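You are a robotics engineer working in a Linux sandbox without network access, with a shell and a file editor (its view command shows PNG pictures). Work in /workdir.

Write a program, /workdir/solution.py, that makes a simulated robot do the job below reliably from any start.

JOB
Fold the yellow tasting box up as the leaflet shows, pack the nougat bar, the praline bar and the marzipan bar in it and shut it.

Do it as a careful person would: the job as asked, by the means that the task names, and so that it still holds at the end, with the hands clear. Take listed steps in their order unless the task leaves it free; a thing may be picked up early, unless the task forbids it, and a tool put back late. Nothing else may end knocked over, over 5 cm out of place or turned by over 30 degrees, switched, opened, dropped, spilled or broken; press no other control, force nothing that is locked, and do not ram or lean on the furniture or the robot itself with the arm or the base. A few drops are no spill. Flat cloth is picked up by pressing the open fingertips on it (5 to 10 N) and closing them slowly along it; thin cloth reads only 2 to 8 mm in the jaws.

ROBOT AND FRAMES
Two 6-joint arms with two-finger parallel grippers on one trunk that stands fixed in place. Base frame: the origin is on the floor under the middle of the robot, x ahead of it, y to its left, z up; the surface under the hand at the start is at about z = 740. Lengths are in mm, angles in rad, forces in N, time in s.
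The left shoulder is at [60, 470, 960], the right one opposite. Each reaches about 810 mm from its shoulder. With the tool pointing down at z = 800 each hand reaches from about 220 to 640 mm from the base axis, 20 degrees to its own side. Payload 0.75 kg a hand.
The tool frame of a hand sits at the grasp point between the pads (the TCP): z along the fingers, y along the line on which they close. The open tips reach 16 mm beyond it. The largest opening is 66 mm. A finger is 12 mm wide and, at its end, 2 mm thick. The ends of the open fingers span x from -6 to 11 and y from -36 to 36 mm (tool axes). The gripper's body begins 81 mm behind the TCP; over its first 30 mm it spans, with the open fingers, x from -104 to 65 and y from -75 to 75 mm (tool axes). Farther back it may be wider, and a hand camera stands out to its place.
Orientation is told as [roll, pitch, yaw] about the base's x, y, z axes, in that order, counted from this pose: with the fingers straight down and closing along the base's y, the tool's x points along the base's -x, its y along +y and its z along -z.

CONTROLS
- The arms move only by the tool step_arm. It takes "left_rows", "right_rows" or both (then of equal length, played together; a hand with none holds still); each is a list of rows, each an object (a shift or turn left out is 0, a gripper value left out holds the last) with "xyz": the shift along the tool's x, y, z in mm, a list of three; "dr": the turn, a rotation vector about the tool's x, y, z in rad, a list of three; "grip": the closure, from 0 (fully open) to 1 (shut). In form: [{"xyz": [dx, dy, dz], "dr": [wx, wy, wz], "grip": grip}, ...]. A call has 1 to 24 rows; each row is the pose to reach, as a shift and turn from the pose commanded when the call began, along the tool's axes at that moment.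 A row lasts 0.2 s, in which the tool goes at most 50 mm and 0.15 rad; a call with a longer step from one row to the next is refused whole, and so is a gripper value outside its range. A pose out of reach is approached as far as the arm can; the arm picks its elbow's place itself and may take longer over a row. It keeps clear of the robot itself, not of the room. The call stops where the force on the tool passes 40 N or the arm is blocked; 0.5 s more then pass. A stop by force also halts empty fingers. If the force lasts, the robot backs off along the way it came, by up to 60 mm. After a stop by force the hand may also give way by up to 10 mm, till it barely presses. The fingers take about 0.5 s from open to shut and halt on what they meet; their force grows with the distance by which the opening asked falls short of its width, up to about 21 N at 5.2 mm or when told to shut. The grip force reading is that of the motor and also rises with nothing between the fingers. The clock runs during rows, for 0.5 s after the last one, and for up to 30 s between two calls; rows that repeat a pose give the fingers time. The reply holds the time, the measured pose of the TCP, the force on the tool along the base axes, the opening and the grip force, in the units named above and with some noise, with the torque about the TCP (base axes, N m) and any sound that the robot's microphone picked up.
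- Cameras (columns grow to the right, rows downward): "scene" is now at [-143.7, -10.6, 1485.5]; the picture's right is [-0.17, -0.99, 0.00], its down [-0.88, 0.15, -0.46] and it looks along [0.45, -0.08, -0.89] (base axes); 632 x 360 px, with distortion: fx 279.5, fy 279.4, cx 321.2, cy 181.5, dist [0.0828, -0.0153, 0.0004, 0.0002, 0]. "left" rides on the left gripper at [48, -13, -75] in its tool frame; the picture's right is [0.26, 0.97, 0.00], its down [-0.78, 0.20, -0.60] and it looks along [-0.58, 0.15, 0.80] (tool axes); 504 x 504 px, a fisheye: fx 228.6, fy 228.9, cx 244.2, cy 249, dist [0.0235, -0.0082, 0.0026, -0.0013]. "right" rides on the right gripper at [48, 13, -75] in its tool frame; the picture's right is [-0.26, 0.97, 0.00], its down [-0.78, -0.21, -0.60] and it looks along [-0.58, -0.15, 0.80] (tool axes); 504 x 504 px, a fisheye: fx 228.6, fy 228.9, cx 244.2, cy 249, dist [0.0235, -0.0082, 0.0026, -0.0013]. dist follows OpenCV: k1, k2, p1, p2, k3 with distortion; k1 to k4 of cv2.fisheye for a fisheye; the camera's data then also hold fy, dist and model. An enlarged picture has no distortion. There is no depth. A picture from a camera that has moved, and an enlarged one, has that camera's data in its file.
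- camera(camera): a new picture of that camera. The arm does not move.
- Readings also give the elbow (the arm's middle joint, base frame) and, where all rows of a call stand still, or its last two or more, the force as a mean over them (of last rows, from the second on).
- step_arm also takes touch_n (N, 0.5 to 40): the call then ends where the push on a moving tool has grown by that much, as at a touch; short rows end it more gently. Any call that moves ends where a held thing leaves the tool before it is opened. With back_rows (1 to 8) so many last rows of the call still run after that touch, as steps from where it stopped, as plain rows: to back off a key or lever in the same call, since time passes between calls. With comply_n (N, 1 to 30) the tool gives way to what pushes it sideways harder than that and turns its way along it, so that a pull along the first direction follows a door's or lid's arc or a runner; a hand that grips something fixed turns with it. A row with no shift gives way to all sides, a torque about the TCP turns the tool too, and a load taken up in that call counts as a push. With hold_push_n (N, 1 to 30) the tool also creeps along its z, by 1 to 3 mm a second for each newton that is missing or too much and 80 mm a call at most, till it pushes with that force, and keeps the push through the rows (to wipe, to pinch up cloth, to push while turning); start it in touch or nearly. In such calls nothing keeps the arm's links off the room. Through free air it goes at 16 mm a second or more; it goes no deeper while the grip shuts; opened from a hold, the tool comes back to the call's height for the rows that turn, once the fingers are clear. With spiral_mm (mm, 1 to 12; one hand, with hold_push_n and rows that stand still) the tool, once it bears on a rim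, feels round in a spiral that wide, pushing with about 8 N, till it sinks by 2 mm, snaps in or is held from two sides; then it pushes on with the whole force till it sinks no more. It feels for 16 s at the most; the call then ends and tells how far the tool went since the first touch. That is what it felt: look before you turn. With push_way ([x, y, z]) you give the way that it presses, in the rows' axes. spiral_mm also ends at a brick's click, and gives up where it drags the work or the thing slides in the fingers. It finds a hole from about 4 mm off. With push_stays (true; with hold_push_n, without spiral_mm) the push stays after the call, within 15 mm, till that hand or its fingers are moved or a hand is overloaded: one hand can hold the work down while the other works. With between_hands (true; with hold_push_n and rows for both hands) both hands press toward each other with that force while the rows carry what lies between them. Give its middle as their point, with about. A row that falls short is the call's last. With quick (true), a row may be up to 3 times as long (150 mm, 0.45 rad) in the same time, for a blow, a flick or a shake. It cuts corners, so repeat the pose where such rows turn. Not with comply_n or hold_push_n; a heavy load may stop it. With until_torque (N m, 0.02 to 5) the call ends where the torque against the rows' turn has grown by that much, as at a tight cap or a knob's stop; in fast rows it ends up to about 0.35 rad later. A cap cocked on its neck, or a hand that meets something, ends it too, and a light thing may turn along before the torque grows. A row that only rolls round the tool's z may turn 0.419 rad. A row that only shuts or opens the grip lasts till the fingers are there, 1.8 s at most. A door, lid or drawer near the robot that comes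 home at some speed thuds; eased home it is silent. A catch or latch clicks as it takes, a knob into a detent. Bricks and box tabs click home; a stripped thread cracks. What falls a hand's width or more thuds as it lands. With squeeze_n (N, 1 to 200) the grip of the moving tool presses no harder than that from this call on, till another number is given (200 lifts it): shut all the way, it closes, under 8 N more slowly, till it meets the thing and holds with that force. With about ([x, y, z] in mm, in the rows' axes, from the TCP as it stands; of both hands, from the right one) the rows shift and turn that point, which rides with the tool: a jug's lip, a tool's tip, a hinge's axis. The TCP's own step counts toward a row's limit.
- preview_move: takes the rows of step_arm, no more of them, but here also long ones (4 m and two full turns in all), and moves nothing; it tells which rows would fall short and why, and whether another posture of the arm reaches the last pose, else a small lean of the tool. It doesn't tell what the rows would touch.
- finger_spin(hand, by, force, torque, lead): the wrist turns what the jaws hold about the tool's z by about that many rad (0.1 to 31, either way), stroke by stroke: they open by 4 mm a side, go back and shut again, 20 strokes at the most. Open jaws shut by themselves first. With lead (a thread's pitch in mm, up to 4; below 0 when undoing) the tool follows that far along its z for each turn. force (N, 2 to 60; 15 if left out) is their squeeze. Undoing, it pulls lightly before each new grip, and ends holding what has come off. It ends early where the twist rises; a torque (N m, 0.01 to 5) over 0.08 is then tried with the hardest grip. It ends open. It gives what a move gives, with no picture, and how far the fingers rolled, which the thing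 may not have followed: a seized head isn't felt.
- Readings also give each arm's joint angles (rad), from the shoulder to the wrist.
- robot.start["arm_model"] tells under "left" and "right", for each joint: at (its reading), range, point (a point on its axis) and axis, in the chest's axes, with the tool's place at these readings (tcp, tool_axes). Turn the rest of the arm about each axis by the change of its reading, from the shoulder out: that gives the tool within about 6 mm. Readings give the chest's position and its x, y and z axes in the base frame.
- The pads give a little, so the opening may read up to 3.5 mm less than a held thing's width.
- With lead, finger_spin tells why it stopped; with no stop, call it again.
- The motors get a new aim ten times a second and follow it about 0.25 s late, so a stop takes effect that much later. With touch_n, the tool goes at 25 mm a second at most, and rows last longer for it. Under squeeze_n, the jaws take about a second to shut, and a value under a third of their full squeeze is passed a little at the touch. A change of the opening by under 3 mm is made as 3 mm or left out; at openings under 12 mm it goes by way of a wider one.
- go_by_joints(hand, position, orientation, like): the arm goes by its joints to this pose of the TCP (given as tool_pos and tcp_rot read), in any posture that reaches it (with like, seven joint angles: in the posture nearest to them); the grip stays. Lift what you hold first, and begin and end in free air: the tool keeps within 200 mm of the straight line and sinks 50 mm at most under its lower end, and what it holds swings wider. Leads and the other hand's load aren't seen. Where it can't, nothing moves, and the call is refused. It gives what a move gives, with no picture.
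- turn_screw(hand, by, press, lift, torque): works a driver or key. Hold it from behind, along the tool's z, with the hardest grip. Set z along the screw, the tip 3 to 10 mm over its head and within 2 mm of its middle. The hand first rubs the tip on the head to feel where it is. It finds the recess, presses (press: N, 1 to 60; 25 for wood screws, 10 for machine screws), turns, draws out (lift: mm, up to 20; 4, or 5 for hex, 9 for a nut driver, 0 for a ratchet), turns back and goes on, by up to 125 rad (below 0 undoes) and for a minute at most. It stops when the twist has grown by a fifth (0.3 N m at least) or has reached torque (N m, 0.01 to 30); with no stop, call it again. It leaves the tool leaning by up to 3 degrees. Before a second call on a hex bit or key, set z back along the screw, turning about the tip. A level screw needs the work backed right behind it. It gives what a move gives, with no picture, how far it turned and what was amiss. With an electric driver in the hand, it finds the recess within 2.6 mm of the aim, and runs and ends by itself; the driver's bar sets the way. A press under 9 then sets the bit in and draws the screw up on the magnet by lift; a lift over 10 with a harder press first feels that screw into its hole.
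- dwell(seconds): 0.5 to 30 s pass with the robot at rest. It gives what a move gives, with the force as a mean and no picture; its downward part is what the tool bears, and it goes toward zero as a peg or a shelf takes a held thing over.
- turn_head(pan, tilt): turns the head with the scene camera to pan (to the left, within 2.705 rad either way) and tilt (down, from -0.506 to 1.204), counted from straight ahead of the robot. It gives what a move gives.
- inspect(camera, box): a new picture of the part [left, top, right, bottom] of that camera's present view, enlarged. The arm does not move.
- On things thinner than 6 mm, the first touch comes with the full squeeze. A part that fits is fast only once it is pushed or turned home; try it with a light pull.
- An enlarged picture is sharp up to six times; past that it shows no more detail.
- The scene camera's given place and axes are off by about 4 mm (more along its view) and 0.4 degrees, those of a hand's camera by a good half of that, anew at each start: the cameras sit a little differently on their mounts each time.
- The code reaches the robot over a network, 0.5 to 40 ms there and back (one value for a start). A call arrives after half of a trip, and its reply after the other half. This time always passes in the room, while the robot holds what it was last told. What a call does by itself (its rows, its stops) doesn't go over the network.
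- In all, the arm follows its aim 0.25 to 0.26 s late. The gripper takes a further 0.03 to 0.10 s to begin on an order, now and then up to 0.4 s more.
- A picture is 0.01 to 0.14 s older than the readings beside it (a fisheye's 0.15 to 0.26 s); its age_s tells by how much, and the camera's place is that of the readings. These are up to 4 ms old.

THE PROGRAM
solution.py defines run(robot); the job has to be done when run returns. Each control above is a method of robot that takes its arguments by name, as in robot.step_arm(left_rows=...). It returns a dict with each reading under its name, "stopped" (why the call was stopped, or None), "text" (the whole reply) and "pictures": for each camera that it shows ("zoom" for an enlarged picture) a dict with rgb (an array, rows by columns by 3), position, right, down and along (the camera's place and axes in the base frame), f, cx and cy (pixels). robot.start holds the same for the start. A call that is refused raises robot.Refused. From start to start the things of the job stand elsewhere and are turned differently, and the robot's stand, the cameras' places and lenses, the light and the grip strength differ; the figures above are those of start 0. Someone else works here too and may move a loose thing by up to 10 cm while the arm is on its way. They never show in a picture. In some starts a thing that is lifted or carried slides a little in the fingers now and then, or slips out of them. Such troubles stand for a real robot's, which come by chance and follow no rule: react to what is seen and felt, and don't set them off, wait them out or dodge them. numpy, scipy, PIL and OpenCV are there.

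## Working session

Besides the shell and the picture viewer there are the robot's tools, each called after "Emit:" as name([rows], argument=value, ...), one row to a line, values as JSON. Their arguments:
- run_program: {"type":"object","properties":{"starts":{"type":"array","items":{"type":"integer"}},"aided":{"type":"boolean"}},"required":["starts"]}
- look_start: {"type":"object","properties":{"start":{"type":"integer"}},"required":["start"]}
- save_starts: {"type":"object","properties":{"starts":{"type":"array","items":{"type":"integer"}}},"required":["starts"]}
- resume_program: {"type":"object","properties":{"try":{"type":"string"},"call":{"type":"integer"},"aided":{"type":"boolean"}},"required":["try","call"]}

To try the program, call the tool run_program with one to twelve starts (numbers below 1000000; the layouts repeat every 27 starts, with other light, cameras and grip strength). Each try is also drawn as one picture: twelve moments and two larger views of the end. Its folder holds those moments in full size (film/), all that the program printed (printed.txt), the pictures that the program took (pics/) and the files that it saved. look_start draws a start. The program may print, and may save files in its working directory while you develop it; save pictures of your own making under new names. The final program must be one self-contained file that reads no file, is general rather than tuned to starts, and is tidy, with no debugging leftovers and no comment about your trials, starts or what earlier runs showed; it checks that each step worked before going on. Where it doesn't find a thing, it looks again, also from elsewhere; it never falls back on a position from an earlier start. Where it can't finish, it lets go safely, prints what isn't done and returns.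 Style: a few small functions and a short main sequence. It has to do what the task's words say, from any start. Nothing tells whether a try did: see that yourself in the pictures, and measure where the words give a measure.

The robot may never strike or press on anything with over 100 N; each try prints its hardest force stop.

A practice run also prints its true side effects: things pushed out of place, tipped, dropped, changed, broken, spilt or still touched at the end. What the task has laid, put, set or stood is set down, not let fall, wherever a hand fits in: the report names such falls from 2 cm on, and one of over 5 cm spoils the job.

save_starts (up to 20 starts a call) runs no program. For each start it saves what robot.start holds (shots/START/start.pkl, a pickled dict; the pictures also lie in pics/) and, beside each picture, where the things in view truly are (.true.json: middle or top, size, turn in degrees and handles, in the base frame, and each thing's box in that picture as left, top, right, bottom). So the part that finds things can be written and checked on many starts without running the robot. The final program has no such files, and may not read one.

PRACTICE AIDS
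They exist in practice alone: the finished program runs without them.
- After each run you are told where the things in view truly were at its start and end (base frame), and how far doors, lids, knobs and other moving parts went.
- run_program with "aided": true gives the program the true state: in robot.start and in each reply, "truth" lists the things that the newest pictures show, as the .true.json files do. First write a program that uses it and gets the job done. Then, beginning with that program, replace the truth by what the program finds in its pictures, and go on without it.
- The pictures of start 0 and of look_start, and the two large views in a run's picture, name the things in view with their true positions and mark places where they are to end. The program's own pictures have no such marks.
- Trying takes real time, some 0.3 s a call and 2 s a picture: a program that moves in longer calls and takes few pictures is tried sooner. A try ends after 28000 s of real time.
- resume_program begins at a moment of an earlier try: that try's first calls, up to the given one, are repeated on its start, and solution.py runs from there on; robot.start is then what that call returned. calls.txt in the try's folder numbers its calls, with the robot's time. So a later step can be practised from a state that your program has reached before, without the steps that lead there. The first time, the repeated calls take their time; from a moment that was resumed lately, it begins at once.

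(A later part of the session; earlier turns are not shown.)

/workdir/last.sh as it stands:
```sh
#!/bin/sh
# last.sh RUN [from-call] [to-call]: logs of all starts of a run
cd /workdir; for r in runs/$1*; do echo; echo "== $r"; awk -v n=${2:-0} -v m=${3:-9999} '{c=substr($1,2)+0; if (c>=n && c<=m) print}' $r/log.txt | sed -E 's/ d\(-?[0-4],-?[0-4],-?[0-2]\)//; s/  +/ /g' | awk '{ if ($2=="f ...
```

```bash
cd /workdir && cat src/c_see.py src/d_box.py src/e_find.py
```

```text
# ---------------------------------------------------------------- pictures

def camera_pose(picture):
    m = shift(picture["position"])
    m[:3, :3] = np.column_stack([picture["right"], picture["down"], picture["along"]])
    u, _, v = np.linalg.svd(m[:3, :3])
    m[:3, :3] = u @ v
    return m


def project(picture, points):
    """The pixels of points given in the camera's frame."""
    r = np.hypot(points[..., 0], points[..., 1]) + 1e-9
    k = picture.get("dist", [0, 0, 0, 0])
    if picture.get("model") == "fisheye":
        t = np.arctan2(r, points[..., 2])
        t = t * (1 + k[0] * t ** 2 + k[1] * t ** 4 + k[2] * t ** 6 + k[3] * t ** 8)
    else:
        t = r / np.maximum(points[..., 2], 1e-3)
        t = t * (1 + k[0] * t ** 2 + k[1] * t ** 4)
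    return np.stack([picture["cx"] + picture["f"] * t / r * points[..., 0],
                     picture["cy"] + picture.get("fy", picture["f"]) * t / r * points[..., 1]], -1)


def sample(image, pixels):
    pixels = pixels.astype(np.float32)
    return cv2.remap(image, pixels[..., 0], pixels[..., 1], cv2.INTER_LINEAR)


def peaks(strength, offsets, width):
    """For each row, the offset and height of the best peak, near ones being preferred."""
    k = np.argmax(strength * np.exp(-(offsets / width) ** 2 / 2), 1).clip(1, len(offsets) - 2)
    a, b, c = (strength[np.arange(len(k)), k + i] for i in (-1, 0, 1))
    return offsets[k] + (offsets[1] - offsets[0]) / 2 * np.clip((a - c) / (a - 2 * b + c - 1e-6), -1, 1), b


def robust_step(jacobian, misses, weights, scale, prior, drift):
    """Least squares that discount outliers; `prior` holds the step to -`drift`."""
    step = np.zeros(jacobian.shape[1])
    for widen in (3, 2, 1, 1, 1):
        w = weights / (1 + ((misses - jacobian @ step) / (widen * scale)) ** 2) ** 2
        information = jacobian.T @ (jacobian * w[:, None])
        step = np.linalg.solve(information + prior, jacobian.T @ (w * misses) - prior @ drift)
    return step, w, information


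FINGER = [4.7, 0.02, 1.635, 0.422, 0.084]


def finger_outline(gap):
    """Points along the fingertips' outline as the hand's camera sees it, their directions and insides."""
    w, inner, outer, flare, toe = FINGER
    edges = (((w, inner, 0), (-w, inner, 0), 0.15), ((w, outer, 0), (w + 9.7, outer + 30 * flare, -30), 0.08),
             ((-w, inner, 0), (-w - 9.7, inner + 30 * toe, -30), 0.08))
    points, tangents, insides = [], [], []
    for side in (1, -1):
        for a, b, margin in edges:
            a, b, c = ((np.array(p) + [0, gap / 2, 0]) * [1, side, 1] for p in (a, b, (0, 3, -10)))
            for t in np.linspace(margin, 1 - margin, 12):
                points.append(a + t * (b - a))
                tangents.append(unit(b - a))
                insides.append(c)
    return np.array(points), np.array(tangents), np.array(insides)


def outward(picture, points, tangents, insides):
    """The pixels of edge points and the unit normals that point away from their insides."""
    pixels = project(picture, points)
    d = project(picture, points + 0.1 * tangents) - pixels
    normals = d[:, ::-1] * [1, -1] / (np.linalg.norm(d, axis=1, keepdims=True) + 1e-9)
    return pixels, normals * np.sign(((pixels - project(picture, insides)) * normals).sum(1, keepdims=True))


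def find_mount(picture, mount, gap):
    """The camera's place on its hand, corrected by where it sees the open fingertips."""
    light = cv2.GaussianBlur(np.log(picture["rgb"].mean(2, dtype=np.float32) + 20), (0, 0), 0.7)
    points, tangents, insides = finger_outline(gap)
    for reach in (25, 20, 12, 6, 3, 2, 2):
        view = inv(mount)
        pixels, normals = outward(picture, apply(view, points), tangents @ view[:3, :3].T, apply(view, insides))
        offsets = np.arange(-reach - 0.5, reach + 0.6, 0.5)
        profile = sample(light, pixels[:, None] + offsets[:, None] * normals[:, None])
        misses, height = peaks(profile[:, 2:] - profile[:, :-2], offsets[1:-1], reach)
        jacobian = np.stack([((project(picture, apply(view, points - 0.1 * e)) - pixels) * normals).sum(1) * 10
                             for e in np.eye(3)], 1)
        step, w, _ = robust_step(jacobian, misses, 1.0 * (height > 0.08), max(reach / 4, 0.6), np.eye(3) * 0.01, np.zeros(3))
        mount = shift(step) @ mount
    return mount, w.mean()



# ---------------------------------------------------------------- the box

# The box's frame lies on the table under the middle of the base, x to its right side and y to
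# its lid. Each panel has its parent and its outline in the flat blank, counter-clockwise; the
# outline's last two corners are the ends of its crease.
CARD = 3.0
PANELS = {
    "base": (None, [(-81.5, -61.5), (81.5, -61.5), (81.5, 61.5), (-81.5, 61.5)]),
    "front wall": ("base", [(-82.5, -98.5), (82.5, -98.5), (82.5, -61.5), (-82.5, -61.5)]),
    "wall top": ("front wall", [(-78.5, -104.8), (78.5, -104.8), (78.5, -98.5), (-78.5, -98.5)]),
    "inner wall": ("wall top", [(-75.5, -139.5), (-62.5, -139.5), (-61, -142.5), (-28.5, -142.5), (-27, -139.5),
                                (27, -139.5), (28.5, -142.5), (61, -142.5), (62.5, -139.5), (75.5, -139.5),
                                (78.5, -104.8), (-78.5, -104.8)]),
    "back wall": ("base", [(82.5, 99.7), (-82.5, 99.7), (-82.5, 61.5), (82.5, 61.5)]),
    "lid": ("back wall", [(77.5, 211.6), (-77.5, 211.6), (-77.5, 99.7), (77.5, 99.7)]),
    "lid flap": ("lid", [(60.5, 242), (-60.5, 242), (-72.5, 211.6), (72.5, 211.6)]),
    "right side": ("base", [(118.3, -58.3), (118.3, 59.3), (81.5, 59.3), (81.5, -58.3)]),
    "right front ear": ("right side", [(84, -104.8), (106, -104.8), (116, -85), (116, -58.3), (84, -58.3)]),
    "right back ear": ("right side", [(116, 84), (106.5, 103.5), (84, 103.5), (84, 59.3), (116, 59.3)]),
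    "right lid wing": ("lid", [(84, 108.3), (89.5, 111.5), (97.5, 121), (105.8, 137.5), (105.8, 195), (76, 206.5), (76, 105.5)]),
}
PANELS.update({name.replace("right", "left"): (parent.replace("right", "left"),
                                               [(-x, y) for x, y in outline[-3::-1] + outline[:-3:-1]])
               for name, (parent, outline) in PANELS.items() if "right" in name})
NAMES = list(PANELS)
SLOTS = [[(x, -56.5), (x, -52), (x + 36.5, -52), (x + 36.5, -56.5)] for x in (-63, 26.5)]


def crease(name):
    """The middle of a panel's crease in the flat blank, and the axis about which it folds up."""
    a, b = (np.array([x, y, CARD / 2]) for x, y in PANELS[name][1][-2:])
    return (a + b) / 2, unit(b - a)


def lineage(name):
    return [name] + lineage(PANELS[name][0]) if name else []


def edge_marks():
    """Points along all outlines: their places, directions, panels, and the crease each lies on, if any."""
    marks = []
    for name, outline in [(name, outline) for name, (_, outline) in PANELS.items()] + [("base", s) for s in SLOTS]:
        corners = np.column_stack([outline, np.full(len(outline), CARD / 2)])
        joined = [n for n in NAMES[1:] if name in (n, PANELS[n][0])]
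        for a, b in zip(corners, np.roll(corners, -1, 0)):
            count = int(np.linalg.norm(b - a) / 4)
            for t in (np.arange(count) + 0.5) / max(count, 1):
                p = a + t * (b - a)
                on = [n for n in joined if np.linalg.norm(np.cross(p - crease(n)[0], crease(n)[1])) < 2
                      and abs(unit(b - a) @ crease(n)[1]) > 0.99
                      and np.linalg.norm(p - crease(n)[0]) < np.linalg.norm(crease(n)[0][:2] - PANELS[n][1][-1]) + 2]
                marks.append((p, unit(b - a), NAMES.index(name), NAMES.index(on[0]) if on else 0))
    return [np.array(column) for column in zip(*marks)]


MARKS = edge_marks()
MOVES = np.array([[n in lineage(name) for n in NAMES[1:]] for name in NAMES])


class Box:
    """The box's pose and the angle of each crease in degrees, as far as they are known."""

    def __init__(self, pose):
        self.pose, self.angles = pose, dict.fromkeys(NAMES, 0.0)
        self.lid_down = False  # pressed on its lid, the box lifts its tray

    def frames(self):
        """For each panel, what takes its points from the flat blank to the robot's frame."""
        point, axis = crease("back wall")
        frames = {"base": self.pose @ spin(axis, -self.angles["back wall"] * self.lid_down, point)}
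        for name in NAMES[1:]:
            point, axis = crease(name)
            frames[name] = frames[PANELS[name][0]] @ spin(axis, self.angles[name], point)
        return frames

    def outlines(self):
        """All outline points in the robot's frame, and how the panel of each is turned."""
        frames = np.array(list(self.frames().values()))[MARKS[2]]
        return np.einsum("nij,nj->ni", frames[:, :3, :3], MARKS[0]) + frames[:, :3, 3], frames[:, :3, :3]

    def play(self):
        """How many degrees each crease may be off; one that has not been bent is flat."""
        return [5.0 if abs(self.angles[name]) > 1 else 0.01 for name in NAMES[1:]]

    def way(self, *vector):
        """A direction or a force, from the box's frame to the robot's."""
        return self.pose[:3, :3] @ np.ravel(vector)

    def hands(self, along, across, part=(0, 0, 0)):
        """What gives the pose of a hand, turned like this, whose `part` is at a point of the box's frame."""
        return lambda *point: self.pose @ hand_pose(np.ravel(point), along, across, part)

    def visible_edges(self, eye):
        """The outline points of the faces turned to the eye: places, directions, insides, panels."""
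        _, directions, panels, creases = MARKS
        points, turns = self.outlines()
        facing = ((eye - points) * turns[:, :, 2]).sum(1) / np.linalg.norm(eye - points, axis=1)
        points = points + np.sign(facing)[:, None] * turns[:, :, 2] * CARD / 2
        folded = np.array(list(self.angles.values()))[creases] > 50
        seen = (np.abs(facing) > 0.12) & ((creases == 0) | (folded & (facing < 0)))
        for i, (frame, (_, outline)) in enumerate(zip(self.frames().values(), PANELS.values())):
            p, e = apply(inv(frame), points) - Z * CARD / 2, apply(inv(frame), eye) - Z * CARD / 2
            t = p[:, 2] / (p[:, 2] - e[2] + 1e-9)
            hit = p[:, :2] + t[:, None] * (e[:2] - p[:, :2])
            hull = cv2.convexHull(np.float32(outline))[:, 0]
            sides = np.roll(hull, -1, 0) - hull
            inside = ((hit[:, None, 1] - hull[:, 1]) * sides[:, 0] - (hit[:, None, 0] - hull[:, 0]) * sides[:, 1]
                      > -np.linalg.norm(sides, axis=1)).all(1)
            seen &= ~(inside & (t > 0) & (t < 1) & (panels != i))
        tangents = np.einsum("nij,nj->ni", turns, directions)
        return points[seen], tangents[seen], (points + np.cross(turns[:, :, 2], tangents))[seen], panels[seen]


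class View:
    """A picture made ready for finding the edges of yellow card."""

    def __init__(self, picture, pose):
        rgb = cv2.GaussianBlur(picture["rgb"].astype(np.float32), (0, 0), 0.7)
        self.picture, self.pose, self.rgb = picture, pose, rgb
        self.yellow = np.clip(np.log((np.minimum(rgb[..., 0], rgb[..., 1]) + 12) / (rgb[..., 2] + 12)), 0, 1.1)
        self.light = rgb.max(2)
        self.card = self.yellow > 0.6
        coloured = np.uint8((self.light + 12 > 1.6 * (rgb.min(2) + 12)) & (self.yellow < 0.3))
        self.hidden = ~self.card & ((self.light < 0.45 * np.percentile(np.r_[self.light[self.card], 160], 70))
                                    | (cv2.morphologyEx(coloured, cv2.MORPH_CLOSE, np.ones((21, 21))) > 0))

    def pixels(self, points):
        return project(self.picture, apply(inv(self.pose), points))

    def misfit(self, box):
        """The areas where the box's shape and the yellow in the picture differ, and where both are."""
        shape = np.zeros(self.card.shape, np.uint8)
        for frame, (_, outline) in zip(box.frames().values(), PANELS.values()):
            corners = np.column_stack([outline, np.full(len(outline), CARD / 2)])
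            rim = np.linspace(corners, np.roll(corners, -1, 0), 8, endpoint=False, axis=1).reshape(-1, 3)
            cv2.fillPoly(shape, [np.int32(self.pixels(apply(frame, rim)).round())], 1)
        near = cv2.dilate(shape, np.ones((41, 41), np.uint8)) > 0
        return (((shape > 0) != self.card) & near & ~self.hidden).sum(), ((shape > 0) & self.card).sum()

    def match(self, box, reach):
        """For each outline point in view, how far outside of it the card ends in the picture."""
        points, tangents, insides, panels = box.visible_edges(self.pose[:3, 3])
        view = inv(self.pose)
        local = apply(view, points)
        pixels, normals = outward(self.picture, local, tangents @ view[:3, :3].T, apply(view, insides))
        height, width = self.light.shape
        shown = (np.abs(pixels - [width / 2, height / 2]) < [width / 2 - 4, height / 2 - 4]).all(1) & (local[:, 2] > 15)
        require(shown.any(), "the box is not in view")
        points, local, pixels, normals, panels = (a[shown] for a in (points, local, pixels, normals, panels))
        offsets = np.arange(-reach - 4, reach + 4.1, 0.5)
        line = pixels[:, None] + offsets[:, None] * normals[:, None]
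        yellow, light = sample(self.yellow, line), sample(self.light, line)
        hidden = (light[:, 16:] < 0.45 * light[:, :-16]) & (light[:, 16:] < 75) & (yellow[:, 16:] < 0.25)
        drop = (yellow[:, 7:-9] - yellow[:, 9:-7]) * (yellow[:, 4:-12] > 0.55) * ~hidden
        misses, strength = peaks(drop, offsets[8:-8], reach)
        slopes = np.stack([((project(self.picture, local + 0.1 * e) - pixels) * normals).sum(1) * 10
                           for e in view[:3, :3].T], 1)
        return SimpleNamespace(points=points, panels=panels, pixels=pixels, slopes=slopes, misses=misses,
                               found=strength > 0.08, covered=(yellow.max(1) < 0.3) & (light.max(1) < 75))


def fit_box(view, box, arm=None, slip=4.0, bend=3.0, reaches=(20, 12, 8, 5, 3, 3)):
    """Refines the box's pose and angles, and the errors of the arm that bears the camera.

    `slip` tells in mm how far the box may have slid, `bend` in degrees how far a crease may be off.
    """
    spread = np.r_[slip, slip, np.radians(slip / 3), np.radians(np.broadcast_to(bend, len(NAMES) - 1)), [0.015] * 6]
    prior, total = np.diag(4 / spread ** 2), np.zeros(len(spread))
    for reach in reaches:
        m, frames = view.match(box, reach), box.frames()
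        axes = [Z] + [frames[n][:3, :3] @ crease(n)[1] for n in NAMES[1:]]
        pivots = [box.pose[:3, 3]] + [apply(frames[n], crease(n)[0]) for n in NAMES[1:]]
        joints, points = joint_axes(arm.side, arm.read_joints() + arm.error) if arm else np.zeros((2, 6, 3))
        turns = (np.cross(np.r_[axes, -joints], m.points[:, None] - np.r_[pivots, points]) * m.slopes[:, None]).sum(2)
        turns[:, 1:-6] *= MOVES[m.panels] - box.lid_down * MOVES[NAMES.index("back wall")] * 1
        step, _, information = robust_step(np.c_[m.slopes[:, :2], turns], m.misses, 1.0 * m.found,
                                           max(reach / 3, 0.8), prior * max(1, reach / 4) ** 2, total)
        total += step
        box.pose = shift(*step[:2], 0) @ turn(Z * step[2], box.pose[:3, 3]) @ box.pose
        for name, change in zip(NAMES[1:], np.degrees(step[3:-6])):
            box.angles[name] += change
        if arm:
            arm.error = arm.error + step[-6:]
            view.pose = arm.pose() @ arm.mount
    m = view.match(box, 3)
    m.good = m.found & (np.abs(m.misses) < 1.5)
    m.doubt = np.sqrt(np.diag(np.linalg.inv(information + prior)))
    return m


# ---------------------------------------------------------------- finding things

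MIDDLE = np.array([0, 50, 0])  # of the flat blank, in the box's frame
BAR = np.array([(x, y, z) for x in (-17.3, 17.3) for y in (-31.3, 31.3) for z in (0.7, 19.3)])  # the rounded corners
WRAPPERS = {"nougat": (-0.8, -0.42, 0), "praline": (0, -0.8, -0.62), "marzipan": (-0.45, 0, -0.1)}  # log colours


def on_table(x, y, degrees=0):
    return shift(x, y, TABLE) @ spin(Z, degrees)


def scene_view(rig, point=(450, 0, TABLE), half=640):
    """An enlarged scene picture that shows `half` mm to either side of a point."""
    local = apply(inv(camera_pose(rig.scene)), point)
    middle, size = project(rig.scene, local), np.array([1, 0.6]) * half * rig.scene["f"] / local[2]
    picture = rig.call("inspect", camera="scene", box=[*(middle - size), *(middle + size)])["pictures"]["zoom"]
    return View(picture, camera_pose(picture))


def hand_view(arm):
    return View(arm.rig.call("camera", camera=arm.name)["pictures"][arm.name], arm.pose() @ arm.mount)


def agrees(view, box):
    differ, both = view.misfit(box)
    return differ < 0.2 * both


def search_box(view, box):
    """Tries the box, folded as it is, all over the table and leaves it where it fits the picture best."""
    points = apply(inv(box.pose), box.outlines()[0][::8]) - MIDDLE
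    cover = cv2.blur(np.float32(view.card + 0.4 * view.hidden), (7, 7))
    places = np.mgrid[250:680:14, -350:350:14, TABLE:TABLE + 1].reshape(3, -1).T
    tries = []
    for yaw in range(0, 360, 8):
        scores = sample(cover, view.pixels(places[:, None] + apply(spin(Z, yaw), points))).mean(1)
        tries.append((scores.max(), shift(places[scores.argmax()]) @ spin(Z, yaw) @ shift(-MIDDLE)))
    fits = []
    for _, box.pose in sorted(tries, key=lambda t: -t[0])[:8]:
        fit_box(view, box, slip=20, bend=0.01)
        fits.append((view.misfit(box)[0], box.pose))
    box.pose = min(fits, key=lambda f: f[0])[1]


def measure(view, box, name):
    """Sets a crease to the angle at which its panel fits the picture best."""
    moving = MOVES[:, NAMES.index(name) - 1]

    def cost(angle):
        box.angles[name] = angle
        m = view.match(box, 3)
        own, good = moving[m.panels] & ~m.covered, m.found & (np.abs(m.misses) < 2)
        return view.misfit(box)[0] / 12 - (own & good).sum() + 0.3 * (own & ~good).sum()

    box.angles[name] = min(np.arange(0.0, 116, 3), key=cost)


def survey(rig, *creases):
    """Finds the box with the scene camera and measures the named creases."""
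    box = rig.box
    for _ in range(2):
        view = scene_view(rig, apply(box.pose, MIDDLE + 25 * Z), 300)
        fit_box(view, box, slip=10, bend=0.01)
        for name in creases:
            measure(view, box, name)
        fit_box(view, box, bend=box.play(), reaches=(5, 3, 3))
        if agrees(view, box):
            return
        search_box(scene_view(rig), box)
    raise Trouble("the box is not found")


def look(arm, slip=4.0):
    """Corrects the hand's place against the box by the hand's own camera."""
    box, view = arm.rig.box, hand_view(arm)
    before = arm.error, box.pose, dict(box.angles)
    fit_box(view, box, arm, slip, box.play(), (30, 20, 12, 8, 5, 3, 3))
    if not agrees(view, box):
        arm.error, box.pose, box.angles = before
        raise Trouble("the box is not as it was")


def fit_bar(view, outline, rise):
    """The bar whose shape fits an outline in the picture, and by how many mm it misses it.

    `rise` tells how far in mm the camera's height may be off.
    """
    ways = np.array([(np.cos(a), np.sin(a)) for a in np.arange(16) * np.pi / 8]).T
    seen = (outline @ ways).max(0)
    scale = 50 / (seen[:8] + seen[8:]).mean()

    def pose(p):
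        return shift(0, 0, p[3]) @ on_table(*p[:3])

    def misses(p):
        return np.r_[((view.pixels(apply(pose(p), BAR)) @ ways).max(0) - seen) * scale, p[3] / rise]

    start = least_squares(lambda p: view.pixels([*p, TABLE + 10]) - outline.mean(0), view.pose[:2, 3] + 1).x
    best = min((least_squares(misses, [*start, yaw, 0]) for yaw in (0, 60, 120)), key=lambda fit: fit.cost)
    return pose(best.x), np.sqrt(best.cost / 8)


def find_bar(view, name, near=(450, 0), within=560, rise=0.1):
    """The pose of a bar that the picture shows near a place, or None."""
    logs = np.log(view.rgb + 12)
    hue = logs - np.median(logs[~view.hidden & (view.yellow < 0.45)], 0)
    hue, wrapper = hue - hue.mean(2, keepdims=True), WRAPPERS[name] - np.mean(WRAPPERS[name])
    along = hue @ unit(wrapper)
    mask = np.uint8((along > 0.3 * np.linalg.norm(wrapper)) & (along > 0.8 * np.linalg.norm(hue, axis=2)))
    blobs = cv2.findContours(cv2.morphologyEx(mask, cv2.MORPH_CLOSE, np.ones((5, 5))), cv2.RETR_EXTERNAL,
                             cv2.CHAIN_APPROX_NONE)[0]
    fits = [fit_bar(view, blob[:, 0], rise) for blob in sorted(blobs, key=len)[-4:] if len(blob) > 40]
    fits = [(miss, pose) for pose, miss in fits if miss < 3.5 and np.linalg.norm(pose[:2, 3] - near) < within]
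    return min(fits, key=lambda f: f[0])[1] if fits else None


def in_the_way(x, y):
    """Whether the box or the hands will pass low over a point of the table."""
    return ((abs(y) < 130) | (abs(y) < 205) & (x < 590) | (np.hypot(x - 445, y) < 220)
            | (abs(x - 385) < 45) & (y > -240) & (y < 275))


def free_spot(view, near, barred=lambda x, y: False):
    """A place on bare table for a bar, in easy reach and not far from `near`."""
    x, y, z = np.mgrid[250:750:4, -620:620:4, TABLE:TABLE + 1][..., 0]
    logs = np.log(sample(view.picture["rgb"], view.pixels(np.stack([x, y, z], -1))).astype(np.float32) + 12)
    slope = cv2.morphologyEx(cv2.blur(logs, (3, 3)), cv2.MORPH_GRADIENT, np.ones((3, 3))).mean(2)
    plain = slope < max(0.05, 3 * np.median(slope))
    patches = cv2.connectedComponents(np.uint8(plain), connectivity=4)[1]
    table = patches == np.bincount(patches[plain & (abs(y) < 400) & (x < 650)]).argmax()
    room = 4 * cv2.distanceTransform(np.pad(np.uint8(table & (barred(x, y) == 0)), 1), cv2.DIST_L2, 5)[1:-1, 1:-1]
    room[(np.hypot(x - 60, abs(y) - 470) > 550) | (near[1] * np.sign(y) < -80)] = 0
    best = np.argmax(10 * np.minimum(room, 70) - np.hypot(x - near[0], y - near[1]))
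    require(room.flat[best] > 35, "there is no room to put a bar down")
    return on_table(x.flat[best], y.flat[best])
```

```bash
cd /workdir; W=620 ./last.sh 069 200; cat tr.py ed.py mont.py
```

```text
== runs/069_start0
 | survey 0.02 403,9,-98 RBE=84
#203 MARK after 2 fold_ears t 325.0 real 383
#203 pry_front | look l [0,-1,0] 0.03 403,9,-98 | held (-38, 28) [-38,29,4] | look r [0,3,-1] 0.03 424,17,-99 (84,1)/(85,1) (77,1)/(78,-3) (77,1)/(78,5) (31,47)/(62,46) (83,53)/(84,58) | survey 0.03 428,16,-97
#221 raise_front | look l [0,0,0] 0.03 428,16,-97 WT=15 | held (-38, 28) [-40,26,4] | look r [-1,-1,0] 0.02 428,19,-97 (75,1)/(72,2) (-1,25)/(-2,28) | peek 431,21,-97 FW=92/-0 LFE=105/84 RFE=101/84 (59,15)/(62,22) | survey 0.05 431,21,-97 LFE=84 RFE=82 FW=48
#238 lock_front | look l [0,0,0] 0.04 431,21,-97 | held (-38, 28) [-39,27,4] | look r [-1,0,-1] 0.1 431,23,-97 | look l [2,-2,-6] 0.13 427,32,-97 tilt2 d(4,-5,1) RFE=90/82 FW=91/97 IW=120 WT=60 RS=87/78 LFE=90/84 LS=87
#269 PRINT lock_front: the tabs have not clicked [('lock_front', 974), ('require', 23)] | survey 0.03 431,33,-96 LFE=84 LS=84 IW=70/118 WT=34/63 FW=53 RS=82
#277 lock_front | look l [0,2,1] 0.04 431,33,-96 IW=70/120 WT=34/61 RFE=82 | held (-38, 28) [-38,31,14] | look r [-1,-1,0] 0.07 431,33,-96 WT=34/61 IW=70/120 | look l [0,0,0] 0.23 469,30,-96 tilt7 d(-35,3,0) IW=40/118 WT=37/62 RFE=65/84 FW=30/88 RS=74/81
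#302 PRINT lock_front: the box is not as it was [('lock_front', 968), ('approach', 754), ('look', 1402)]
#304 TXT left hand out of reach, approached as far as the arm can: row 1 (row 1: the arm can't take that pose from this posture; short by 0.0 mm and 0.052 rad) | survey 38885.0 23608.0 328,-465,178 tilt34 d(-128,239,94) IW=37/118 WT=21/62 FW=28/0 RFE=67/84 RS=74/81
#313 EXC [('experiment', 1443), ('steps', 1421), ('fold_front', 1278), ('fold', 1226), ('survey', 1406), ('survey', 675)] Trouble('the box is not found')

== runs/069_start4
 | look l [1,1,1] 0.04 400,-1,-89 | held (-38, 28) [-35,29,8] | look r [0,1,1] 0.06 401,-1,-89 | survey 0.02 401,-1,-88 RFE=83
#216 fold_ear right 1 | look l [0,1,-1] 0.04 401,-1,-88 | held (-38, 28) [-37,29,7] | look r [-1,-1,-2] 0.04 402,0,-89 | survey 0.02 402,0,-88 RBE=84
#233 MARK after 2 fold_ears t 354.8 real 419
#233 pry_front | look l [0,-1,0] 0.04 402,0,-88 | held (-38, 28) [-37,29,8] | look r [1,1,-2] 0.04 425,5,-88 (80,1)/(84,1) (78,1)/(78,-3) (77,2)/(78,5) (45,40)/(62,46) (83,53)/(84,58) | survey 0.02 427,5,-87
#251 raise_front | look l [0,1,-1] 0.04 427,5,-87 FW=12/0 WT=0/23 | held (-38, 28) [-37,28,7] | look r [4,-1,-2] 0.05 427,6,-86 WT=0/22 FW=12/0 (71,-1)/(72,2) (-2,24)/(-2,28) | peek 427,7,-86 WT=1/22 FW=92/0 LFE=106/88 RFE=103/85 (58,17)/(62,22) | survey 0.04 428,6,-86 RFE=83 LFE=86
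#269 lock_front | look l [-1,-1,0] 0.04 428,6,-86 FW=48 WT=1/22 | held (-38, 28) [-37,28,7] | look r [-1,1,2] 0.18 427,8,-86 WT=1/21
#288 PRINT lock_front: a move fell short: stopped in row 1 (right hand): the force on the tool passed its limit at 40 N (the readings are from after the stop); the commanded pose is now the measured one [('lock_front', 963), ('track', 239), ('play', 321)]
#293 EXC [('experiment', 1443), ('steps', 1421), ('fold_front', 1278), ('fold', 1225), ('attempt', 1410), ('attempt', 1208), ('park', 748), ('rise', 253), ('move', 233), ('play', 321)] Trouble('a move fell short: stopped in row 5 (left hand): the arm was blocked (hand on the other arm); the commanded pose is now the measured one')
from lib import *
def tr(run,a,b,arms='lr',box=False):
    S=pickle.load(open(glob.glob(f'runs/{run}*/state.pkl')[0],'rb'))
    for n in range(a,b):
        r=FakeRig(run,n); M=inv(r.box.pose) if box else shift(0,0,-740)
        print(n,r.reply['time_s'],*[f"{x.name[0]} {(M@x.pose())[:3,3]} aim {(M@x.aim())[:3,3]} g{x.gap():.0f} F{np.round(r.reply[x.name+'_ft_force'])}" for x in (r.left,r.right) if x.name[0] in arms],(r.reply['stopped'] or '')[:30])
if __name__=='__main__':
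    tr(sys.argv[1],int(sys.argv[2]),int(sys.argv[3]),sys.argv[4],len(sys.argv)>5)
def sub(f,*pairs):
    s=open(f).read()
    for a,b in zip(pairs[::2],pairs[1::2]):
        assert a in s,a
        s=s.replace(a,b)
    open(f,'w').write(s)
def put(f,name,text):
    """replace top-level def or method"""
    import re
    s=open(f).read(); m=re.search(r'^( *)def '+name+r'\(.*?(?=^\1(?:def |class |# ---|[A-Z_, ]+ = )|^(?:def |class |# ---|[A-Z_, ]+ = )|\Z)',s,re.S|re.M); assert m,name
    tail=s[m.start():m.end()]; nl=len(tail)-len(tail.rstrip('\n'))
    open(f,'w').write(s[:m.start()]+text.strip('\n')+'\n'*nl+s[m.end():])
import sys,glob
from PIL import Image, ImageDraw
def mont(fs,out='m.png',cols=3,scale=1.0):
    ims=[Image.open(f).convert('RGB') for f in fs]
    ims=[i.resize((int(i.width*scale),int(i.height*scale)),Image.LANCZOS) for i in ims]
    rows=[ims[i:i+cols] for i in range(0,len(ims),cols)]
    W=Image.new('RGB',(max(sum(i.width for i in r) for r in rows),sum(max(i.height for i in r) for r in rows)))
    y=0;k=0
    for r in rows:
        x=0
        for i in r:
            W.paste(i,(x,y)); ImageDraw.Draw(W).text((x+3,y+3),fs[k].split('/')[-1][:-4],fill=(0,255,255)); x+=i.width;k+=1
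        y+=max(i.height for i in r)
    W.save(out)
if __name__=='__main__':
    mont(sys.argv[3:],cols=int(sys.argv[1]),scale=float(sys.argv[2]))
```

```bash
cd /workdir && python3 tr.py 069_start0 244 270 lr b; echo; python3 tr.py 069_start4 276 290 r b; cat lib.py; ls runs/069_start0 runs/069_start0/pics | head -100
```

```text
244 392.5 l [-39.8  26.8   3.5] aim [-38.  28.   2.] g0 F[  5. -12.  27.] r [  34.9 -141.7   49.7] aim [  35. -143.   52.] g36 F[2. 4. 4.] 
245 392.5 l [-39.8  26.8   3.5] aim [-38.  28.   2.] g0 F[  5. -12.  27.] r [  34.9 -141.7   49.7] aim [  35. -143.   52.] g36 F[2. 4. 4.] 
246 393.8 l [-37.3  24.6   3.5] aim [-35.4  25.8   2. ] g0 F[  7. -11.  26.] r [  36.1 -124.9   56.7] aim [  35. -123.   57.] g36 F[-10. -17.   4.] 
247 394.7 l [-37.4  24.6   3.5] aim [-35.4  25.8   2. ] g0 F[  6. -11.  26.] r [  35.3 -107.9   62.8] aim [  35. -108.   63.] g36 F[ -9. -16.   2.] 
248 395.9 l [-37.4  24.6   3.5] aim [-35.4  25.8   2. ] g0 F[  6. -11.  26.] r [ 35.3 -90.1  65.3] aim [ 35. -90.  67.] g36 F[-10. -16.   1.] 
249 396.8 l [-37.6  24.5   3.4] aim [-35.4  25.8   2. ] g0 F[  7. -11.  26.] r [ 35.  -74.4  64.4] aim [ 35. -74.  66.] g36 F[-11. -17.   1.] 
250 397.8 l [-37.7  24.4   3.4] aim [-35.4  25.8   2. ] g0 F[  7. -11.  26.] r [ 34.6 -66.9  62.2] aim [ 35. -65.  62.] g35 F[-14. -18.   1.] 
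251 398.7 l [-37.7  24.5   3.4] aim [-35.4  25.8   2. ] g0 F[  7. -10.  25.] r [ 32.9 -59.   57.6] aim [ 35. -59.  55.] g35 F[-12. -17.   5.] 
252 399.7 l [-37.8  24.5   3.4] aim [-35.4  25.8   2. ] g0 F[  6. -10.  28.] r [ 30.6 -53.5  52. ] aim [ 35.  -55.5  46. ] g35 F[-2.  1.  7.] 
253 400.6 l [-37.9  24.5   3.4] aim [-35.4  25.8   2. ] g0 F[  7. -11.  26.] r [ 30.9 -51.4  45.8] aim [ 35.  -54.5  37. ] g36 F[-2. -0. 11.] 
254 401.9 l [-37.8  24.5   3.3] aim [-35.4  25.8   2. ] g0 F[  8. -11.  25.] r [ 30.7 -49.5  41.3] aim [ 35. -54.  30.] g31 F[-1.  1. 16.] 
255 403.1 l [-38.   24.5   3.3] aim [-35.4  25.8   2. ] g0 F[  7. -13.  26.] r [ 30.6 -50.2  38.2] aim [ 35. -54.  24.] g29 F[-6. -6. 21.] 
256 404.0 l [-37.9  24.4   3.4] aim [-35.4  25.8   2. ] g0 F[  5. -10.  28.] r [ 42.  -54.3   8.2] aim [ 35. -55.  19.] g23 F[4. 2. 7.] 
257 406.2 l [-38.4  23.8   3.9] aim [-35.4  25.8   2. ] g0 F[-4.  3.  3.] r [ 41.5 -56.5   6. ] aim [ 35.  -56.5  17. ] g16 F[ 8. 13.  2.] stopped in row 1 (right hand):
258 407.3 l [-38.7  23.9   4.2] aim [-35.4  25.8   2. ] g0 F[-2.  3.  4.] r [ 40.8 -58.2   5.8] aim [ 35. -58.  17.] g14 F[ -7. -12.   0.] stopped in row 1 (right hand):
259 408.0 l [-38.9  24.1   4.8] aim [-35.4  25.8   2. ] g0 F[-4.  5.  6.] r [ 40.6 -59.8   8. ] aim [ 35. -58.  17.] g8 F[ 13.  16. -12.] 
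260 409.2 l [-38.8  24.2   5.2] aim [-35.4  25.8   2. ] g0 F[-4.  4.  6.] r [ 39.8 -60.3   9.6] aim [ 35. -58.  17.] g9 F[  9.   9. -10.] 
261 411.9 l [-92.5  30.1 109.5] aim [-110.1   19.3   65.3] g0 F[12. -7. -3.] r [ 35.4 -63.7  16.4] aim [ 35. -58.  17.] g9 F[ 4.  6. -6.] 
262 414.3 l [-81.6 -43.4 113.4] aim [-100.  -55.   70.] g0 F[ 8. -4. -4.] r [ 35.4 -63.7  16.4] aim [ 35. -58.  17.] g9 F[ 5.  7. -5.] 
263 414.3 l [-81.6 -43.4 113.4] aim [-100.  -55.   70.] g0 F[ 8. -4. -4.] r [ 35.4 -63.7  16.4] aim [ 35. -58.  17.] g9 F[ 5.  7. -5.] 
264 415.8 l [-37.8 -43.2  86.6] aim [-60. -55.  42.] g0 F[-7.  4.  5.] r [ 38.1 -60.8  16.4] aim [ 37.7 -55.1  17. ] g9 F[ 5.  7. -5.] 
265 416.9 l [-48.6 -50.7  60.2] aim [-60. -55.  42.] g0 F[-1.  1.  4.] r [ 38.  -60.8  16.4] aim [ 37.7 -55.1  17. ] g9 F[ 6.  7. -6.] 
266 417.8 l [-54.5 -53.7  48.3] aim [-60. -55.  42.] g0 F[ 2. -1.  3.] r [ 38.  -60.8  16.4] aim [ 37.7 -55.1  17. ] g9 F[ 4.  7. -6.] 
267 419.3 l [-58.5 -56.7  41.4] aim [-60. -55.  42.] g0 F[ 0. -2. 12.] r [ 37.7 -61.4  16.5] aim [ 37.7 -55.1  17. ] g9 F[ 6.  8. -6.] 
268 422.1 l [-131.5  -44.4  114.4] aim [-150.  -55.   75.] g0 F[ 7. -3. -7.] r [ 37.5 -61.7  16.6] aim [ 37.7 -55.1  17. ] g9 F[ 5.  7. -5.] 
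269 423.4 l [-131.8  -44.6  114.4] aim [-150.  -55.   75.] g0 F[ 8. -4. -7.] r [ 35.7 -60.7  19.3] aim [ 37.7 -55.1  17. ] g30 F[ 9. 14. -5.] 

276 421.8 r [  36.9 -141.1   50.2] aim [  35. -143.   52.] g36 F[0. 2. 4.] 
277 423.0 r [  39.  -124.6   61.8] aim [  35. -123.   57.] g35 F[-12. -18.  11.] 
278 423.9 r [  31.4 -108.6   65.3] aim [  35. -108.   63.] g35 F[ -9. -12.   8.] 
279 424.9 r [ 35.6 -90.3  62.3] aim [ 35. -90.  67.] g36 F[ -9. -11.   4.] 
280 425.8 r [ 36.  -75.5  60.6] aim [ 35. -74.  66.] g36 F[-11. -13.   2.] 
281 426.7 r [ 36.2 -68.2  59.1] aim [ 35. -65.  62.] g35 F[-16. -16.   2.] 
282 427.8 r [ 33.7 -58.1  56.5] aim [ 35. -59.  55.] g35 F[-9. -9.  6.] 
283 428.7 r [ 32.3 -51.6  51.1] aim [ 35.  -55.5  46. ] g35 F[-13. -14.   6.] 
284 429.6 r [ 32.4 -48.6  44.3] aim [ 35.  -54.5  37. ] g36 F[2. 5. 9.] 
285 430.8 r [ 32.3 -47.1  43.2] aim [ 35. -54.  30.] g33 F[ 2.  2. 18.] 
286 431.6 r [ 32.2 -45.   42.1] aim [ 35. -54.  24.] g28 F[ 0. -6. 25.] 
287 432.8 r [ 31.8 -42.3  41.1] aim [ 35. -55.  19.] g23 F[12.  9. 35.] 
288 433.8 r [ 32.5 -39.1  41.6] aim [ 35.  -56.5  17. ] g15 F[2. 1. 6.] stopped in row 1 (right hand):
289 435.4 r [ 31.9 -39.8  42.1] aim [ 32.5 -39.1  41.6] g18 F[-4. -6.  4.] 
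import glob,json,pickle,sys,copy,time
for _f in sorted(glob.glob('/workdir/src/*.py')): exec(compile(open(_f).read(),_f,'exec'))
np.set_printoptions(precision=1,suppress=True,linewidth=200)
def load(f):
    P=json.load(open(f+'.json')); P['rgb']=cv2.imread(f+'.png')[:,:,::-1].copy(); return P
def draw(view,m,s=1):
    im=cv2.resize(view.picture['rgb'],None,fx=s,fy=s)
    for p,g in zip(m.pixels,m.good): cv2.circle(im,tuple(int(round(v)) for v in (p+.5)*s-.5),1,(0,0,255) if g else (255,0,0),-1)
    return im
def save(ims,cols=2,name='m.png'):
    h=max(i.shape[0] for i in ims); w=max(i.shape[1] for i in ims)
    ims=[np.pad(i,((0,h-i.shape[0]),(0,w-i.shape[1]),(0,0))) for i in ims]; ims+=[ims[0]*0]*(-len(ims)%cols)
    cv2.imwrite(name,np.vstack([np.hstack(ims[i:i+cols]) for i in range(0,len(ims),cols)])[:,:,::-1])
def ang(box): return {k:round(v,1) for k,v in box.angles.items() if abs(v)>1.5}
def where(m): return np.array([m[0,3],m[1,3],np.degrees(np.arctan2(m[1,0],m[0,0]))])
class FakeRig:
    def __init__(s,run,n):
        st,arms,s.reply=pickle.load(open(glob.glob(f'/workdir/runs/{run}*/state.pkl')[0],'rb'))[n]
        s.__dict__.update(st)
        if isinstance(st.get('box'),dict): s.box=Box.__new__(Box); s.box.lid_down=False; s.box.__dict__.update(st['box'])
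        for nm,d in zip(('left','right'),arms):
            a=Arm.__new__(Arm); a.__dict__.update(d); a.rig=s; setattr(s,nm,a)
runs/069_start0:
calls.txt
film
film.png
log.txt
pics
printed.txt
solution.py
state.pkl
v015.jpg
v020.jpg
v022.jpg
v034.jpg
v036.jpg
v038.jpg
v048.jpg
v050.jpg
v052.jpg
v062.jpg
v067.jpg
v072.jpg
v088.jpg
v105.jpg
v107.jpg
v112.jpg
v133.jpg
v135.jpg
v140.jpg
v151.jpg
v153.jpg
v157.jpg
v168.jpg
v170.jpg
v175.jpg
v186.jpg
v188.jpg
v192.jpg
v203.jpg
v205.jpg
v212.jpg
v221.jpg
v223.jpg
v228.jpg
v238.jpg
v240.jpg
v245.jpg
v263.jpg
v277.jpg
v279.jpg
v284.jpg
v302.jpg
v313.jpg

runs/069_start0/pics:
000_left.json
000_left.png
000_right.json
000_right.png
000_scene.json
000_scene.png
016_scene.json
016_scene.png
017_zoom.json
017_zoom.png
018_zoom.json
018_zoom.png
019_zoom.json
019_zoom.png
020_zoom.json
020_zoom.png
021_zoom.json
021_zoom.png
023_left.json
023_left.png
026_right.json
026_right.png
038_zoom.json
038_zoom.png
039_zoom.json
039_zoom.png
040_zoom.json
040_zoom.png
042_left.json
042_left.png
045_right.json
045_right.png
057_zoom.json
057_zoom.png
059_left.json
059_left.png
062_right.json
062_right.png
074_zoom.json
074_zoom.png
075_zoom.json
075_zoom.png
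076_zoom.json
076_zoom.png
077_zoom.json
077_zoom.png
```

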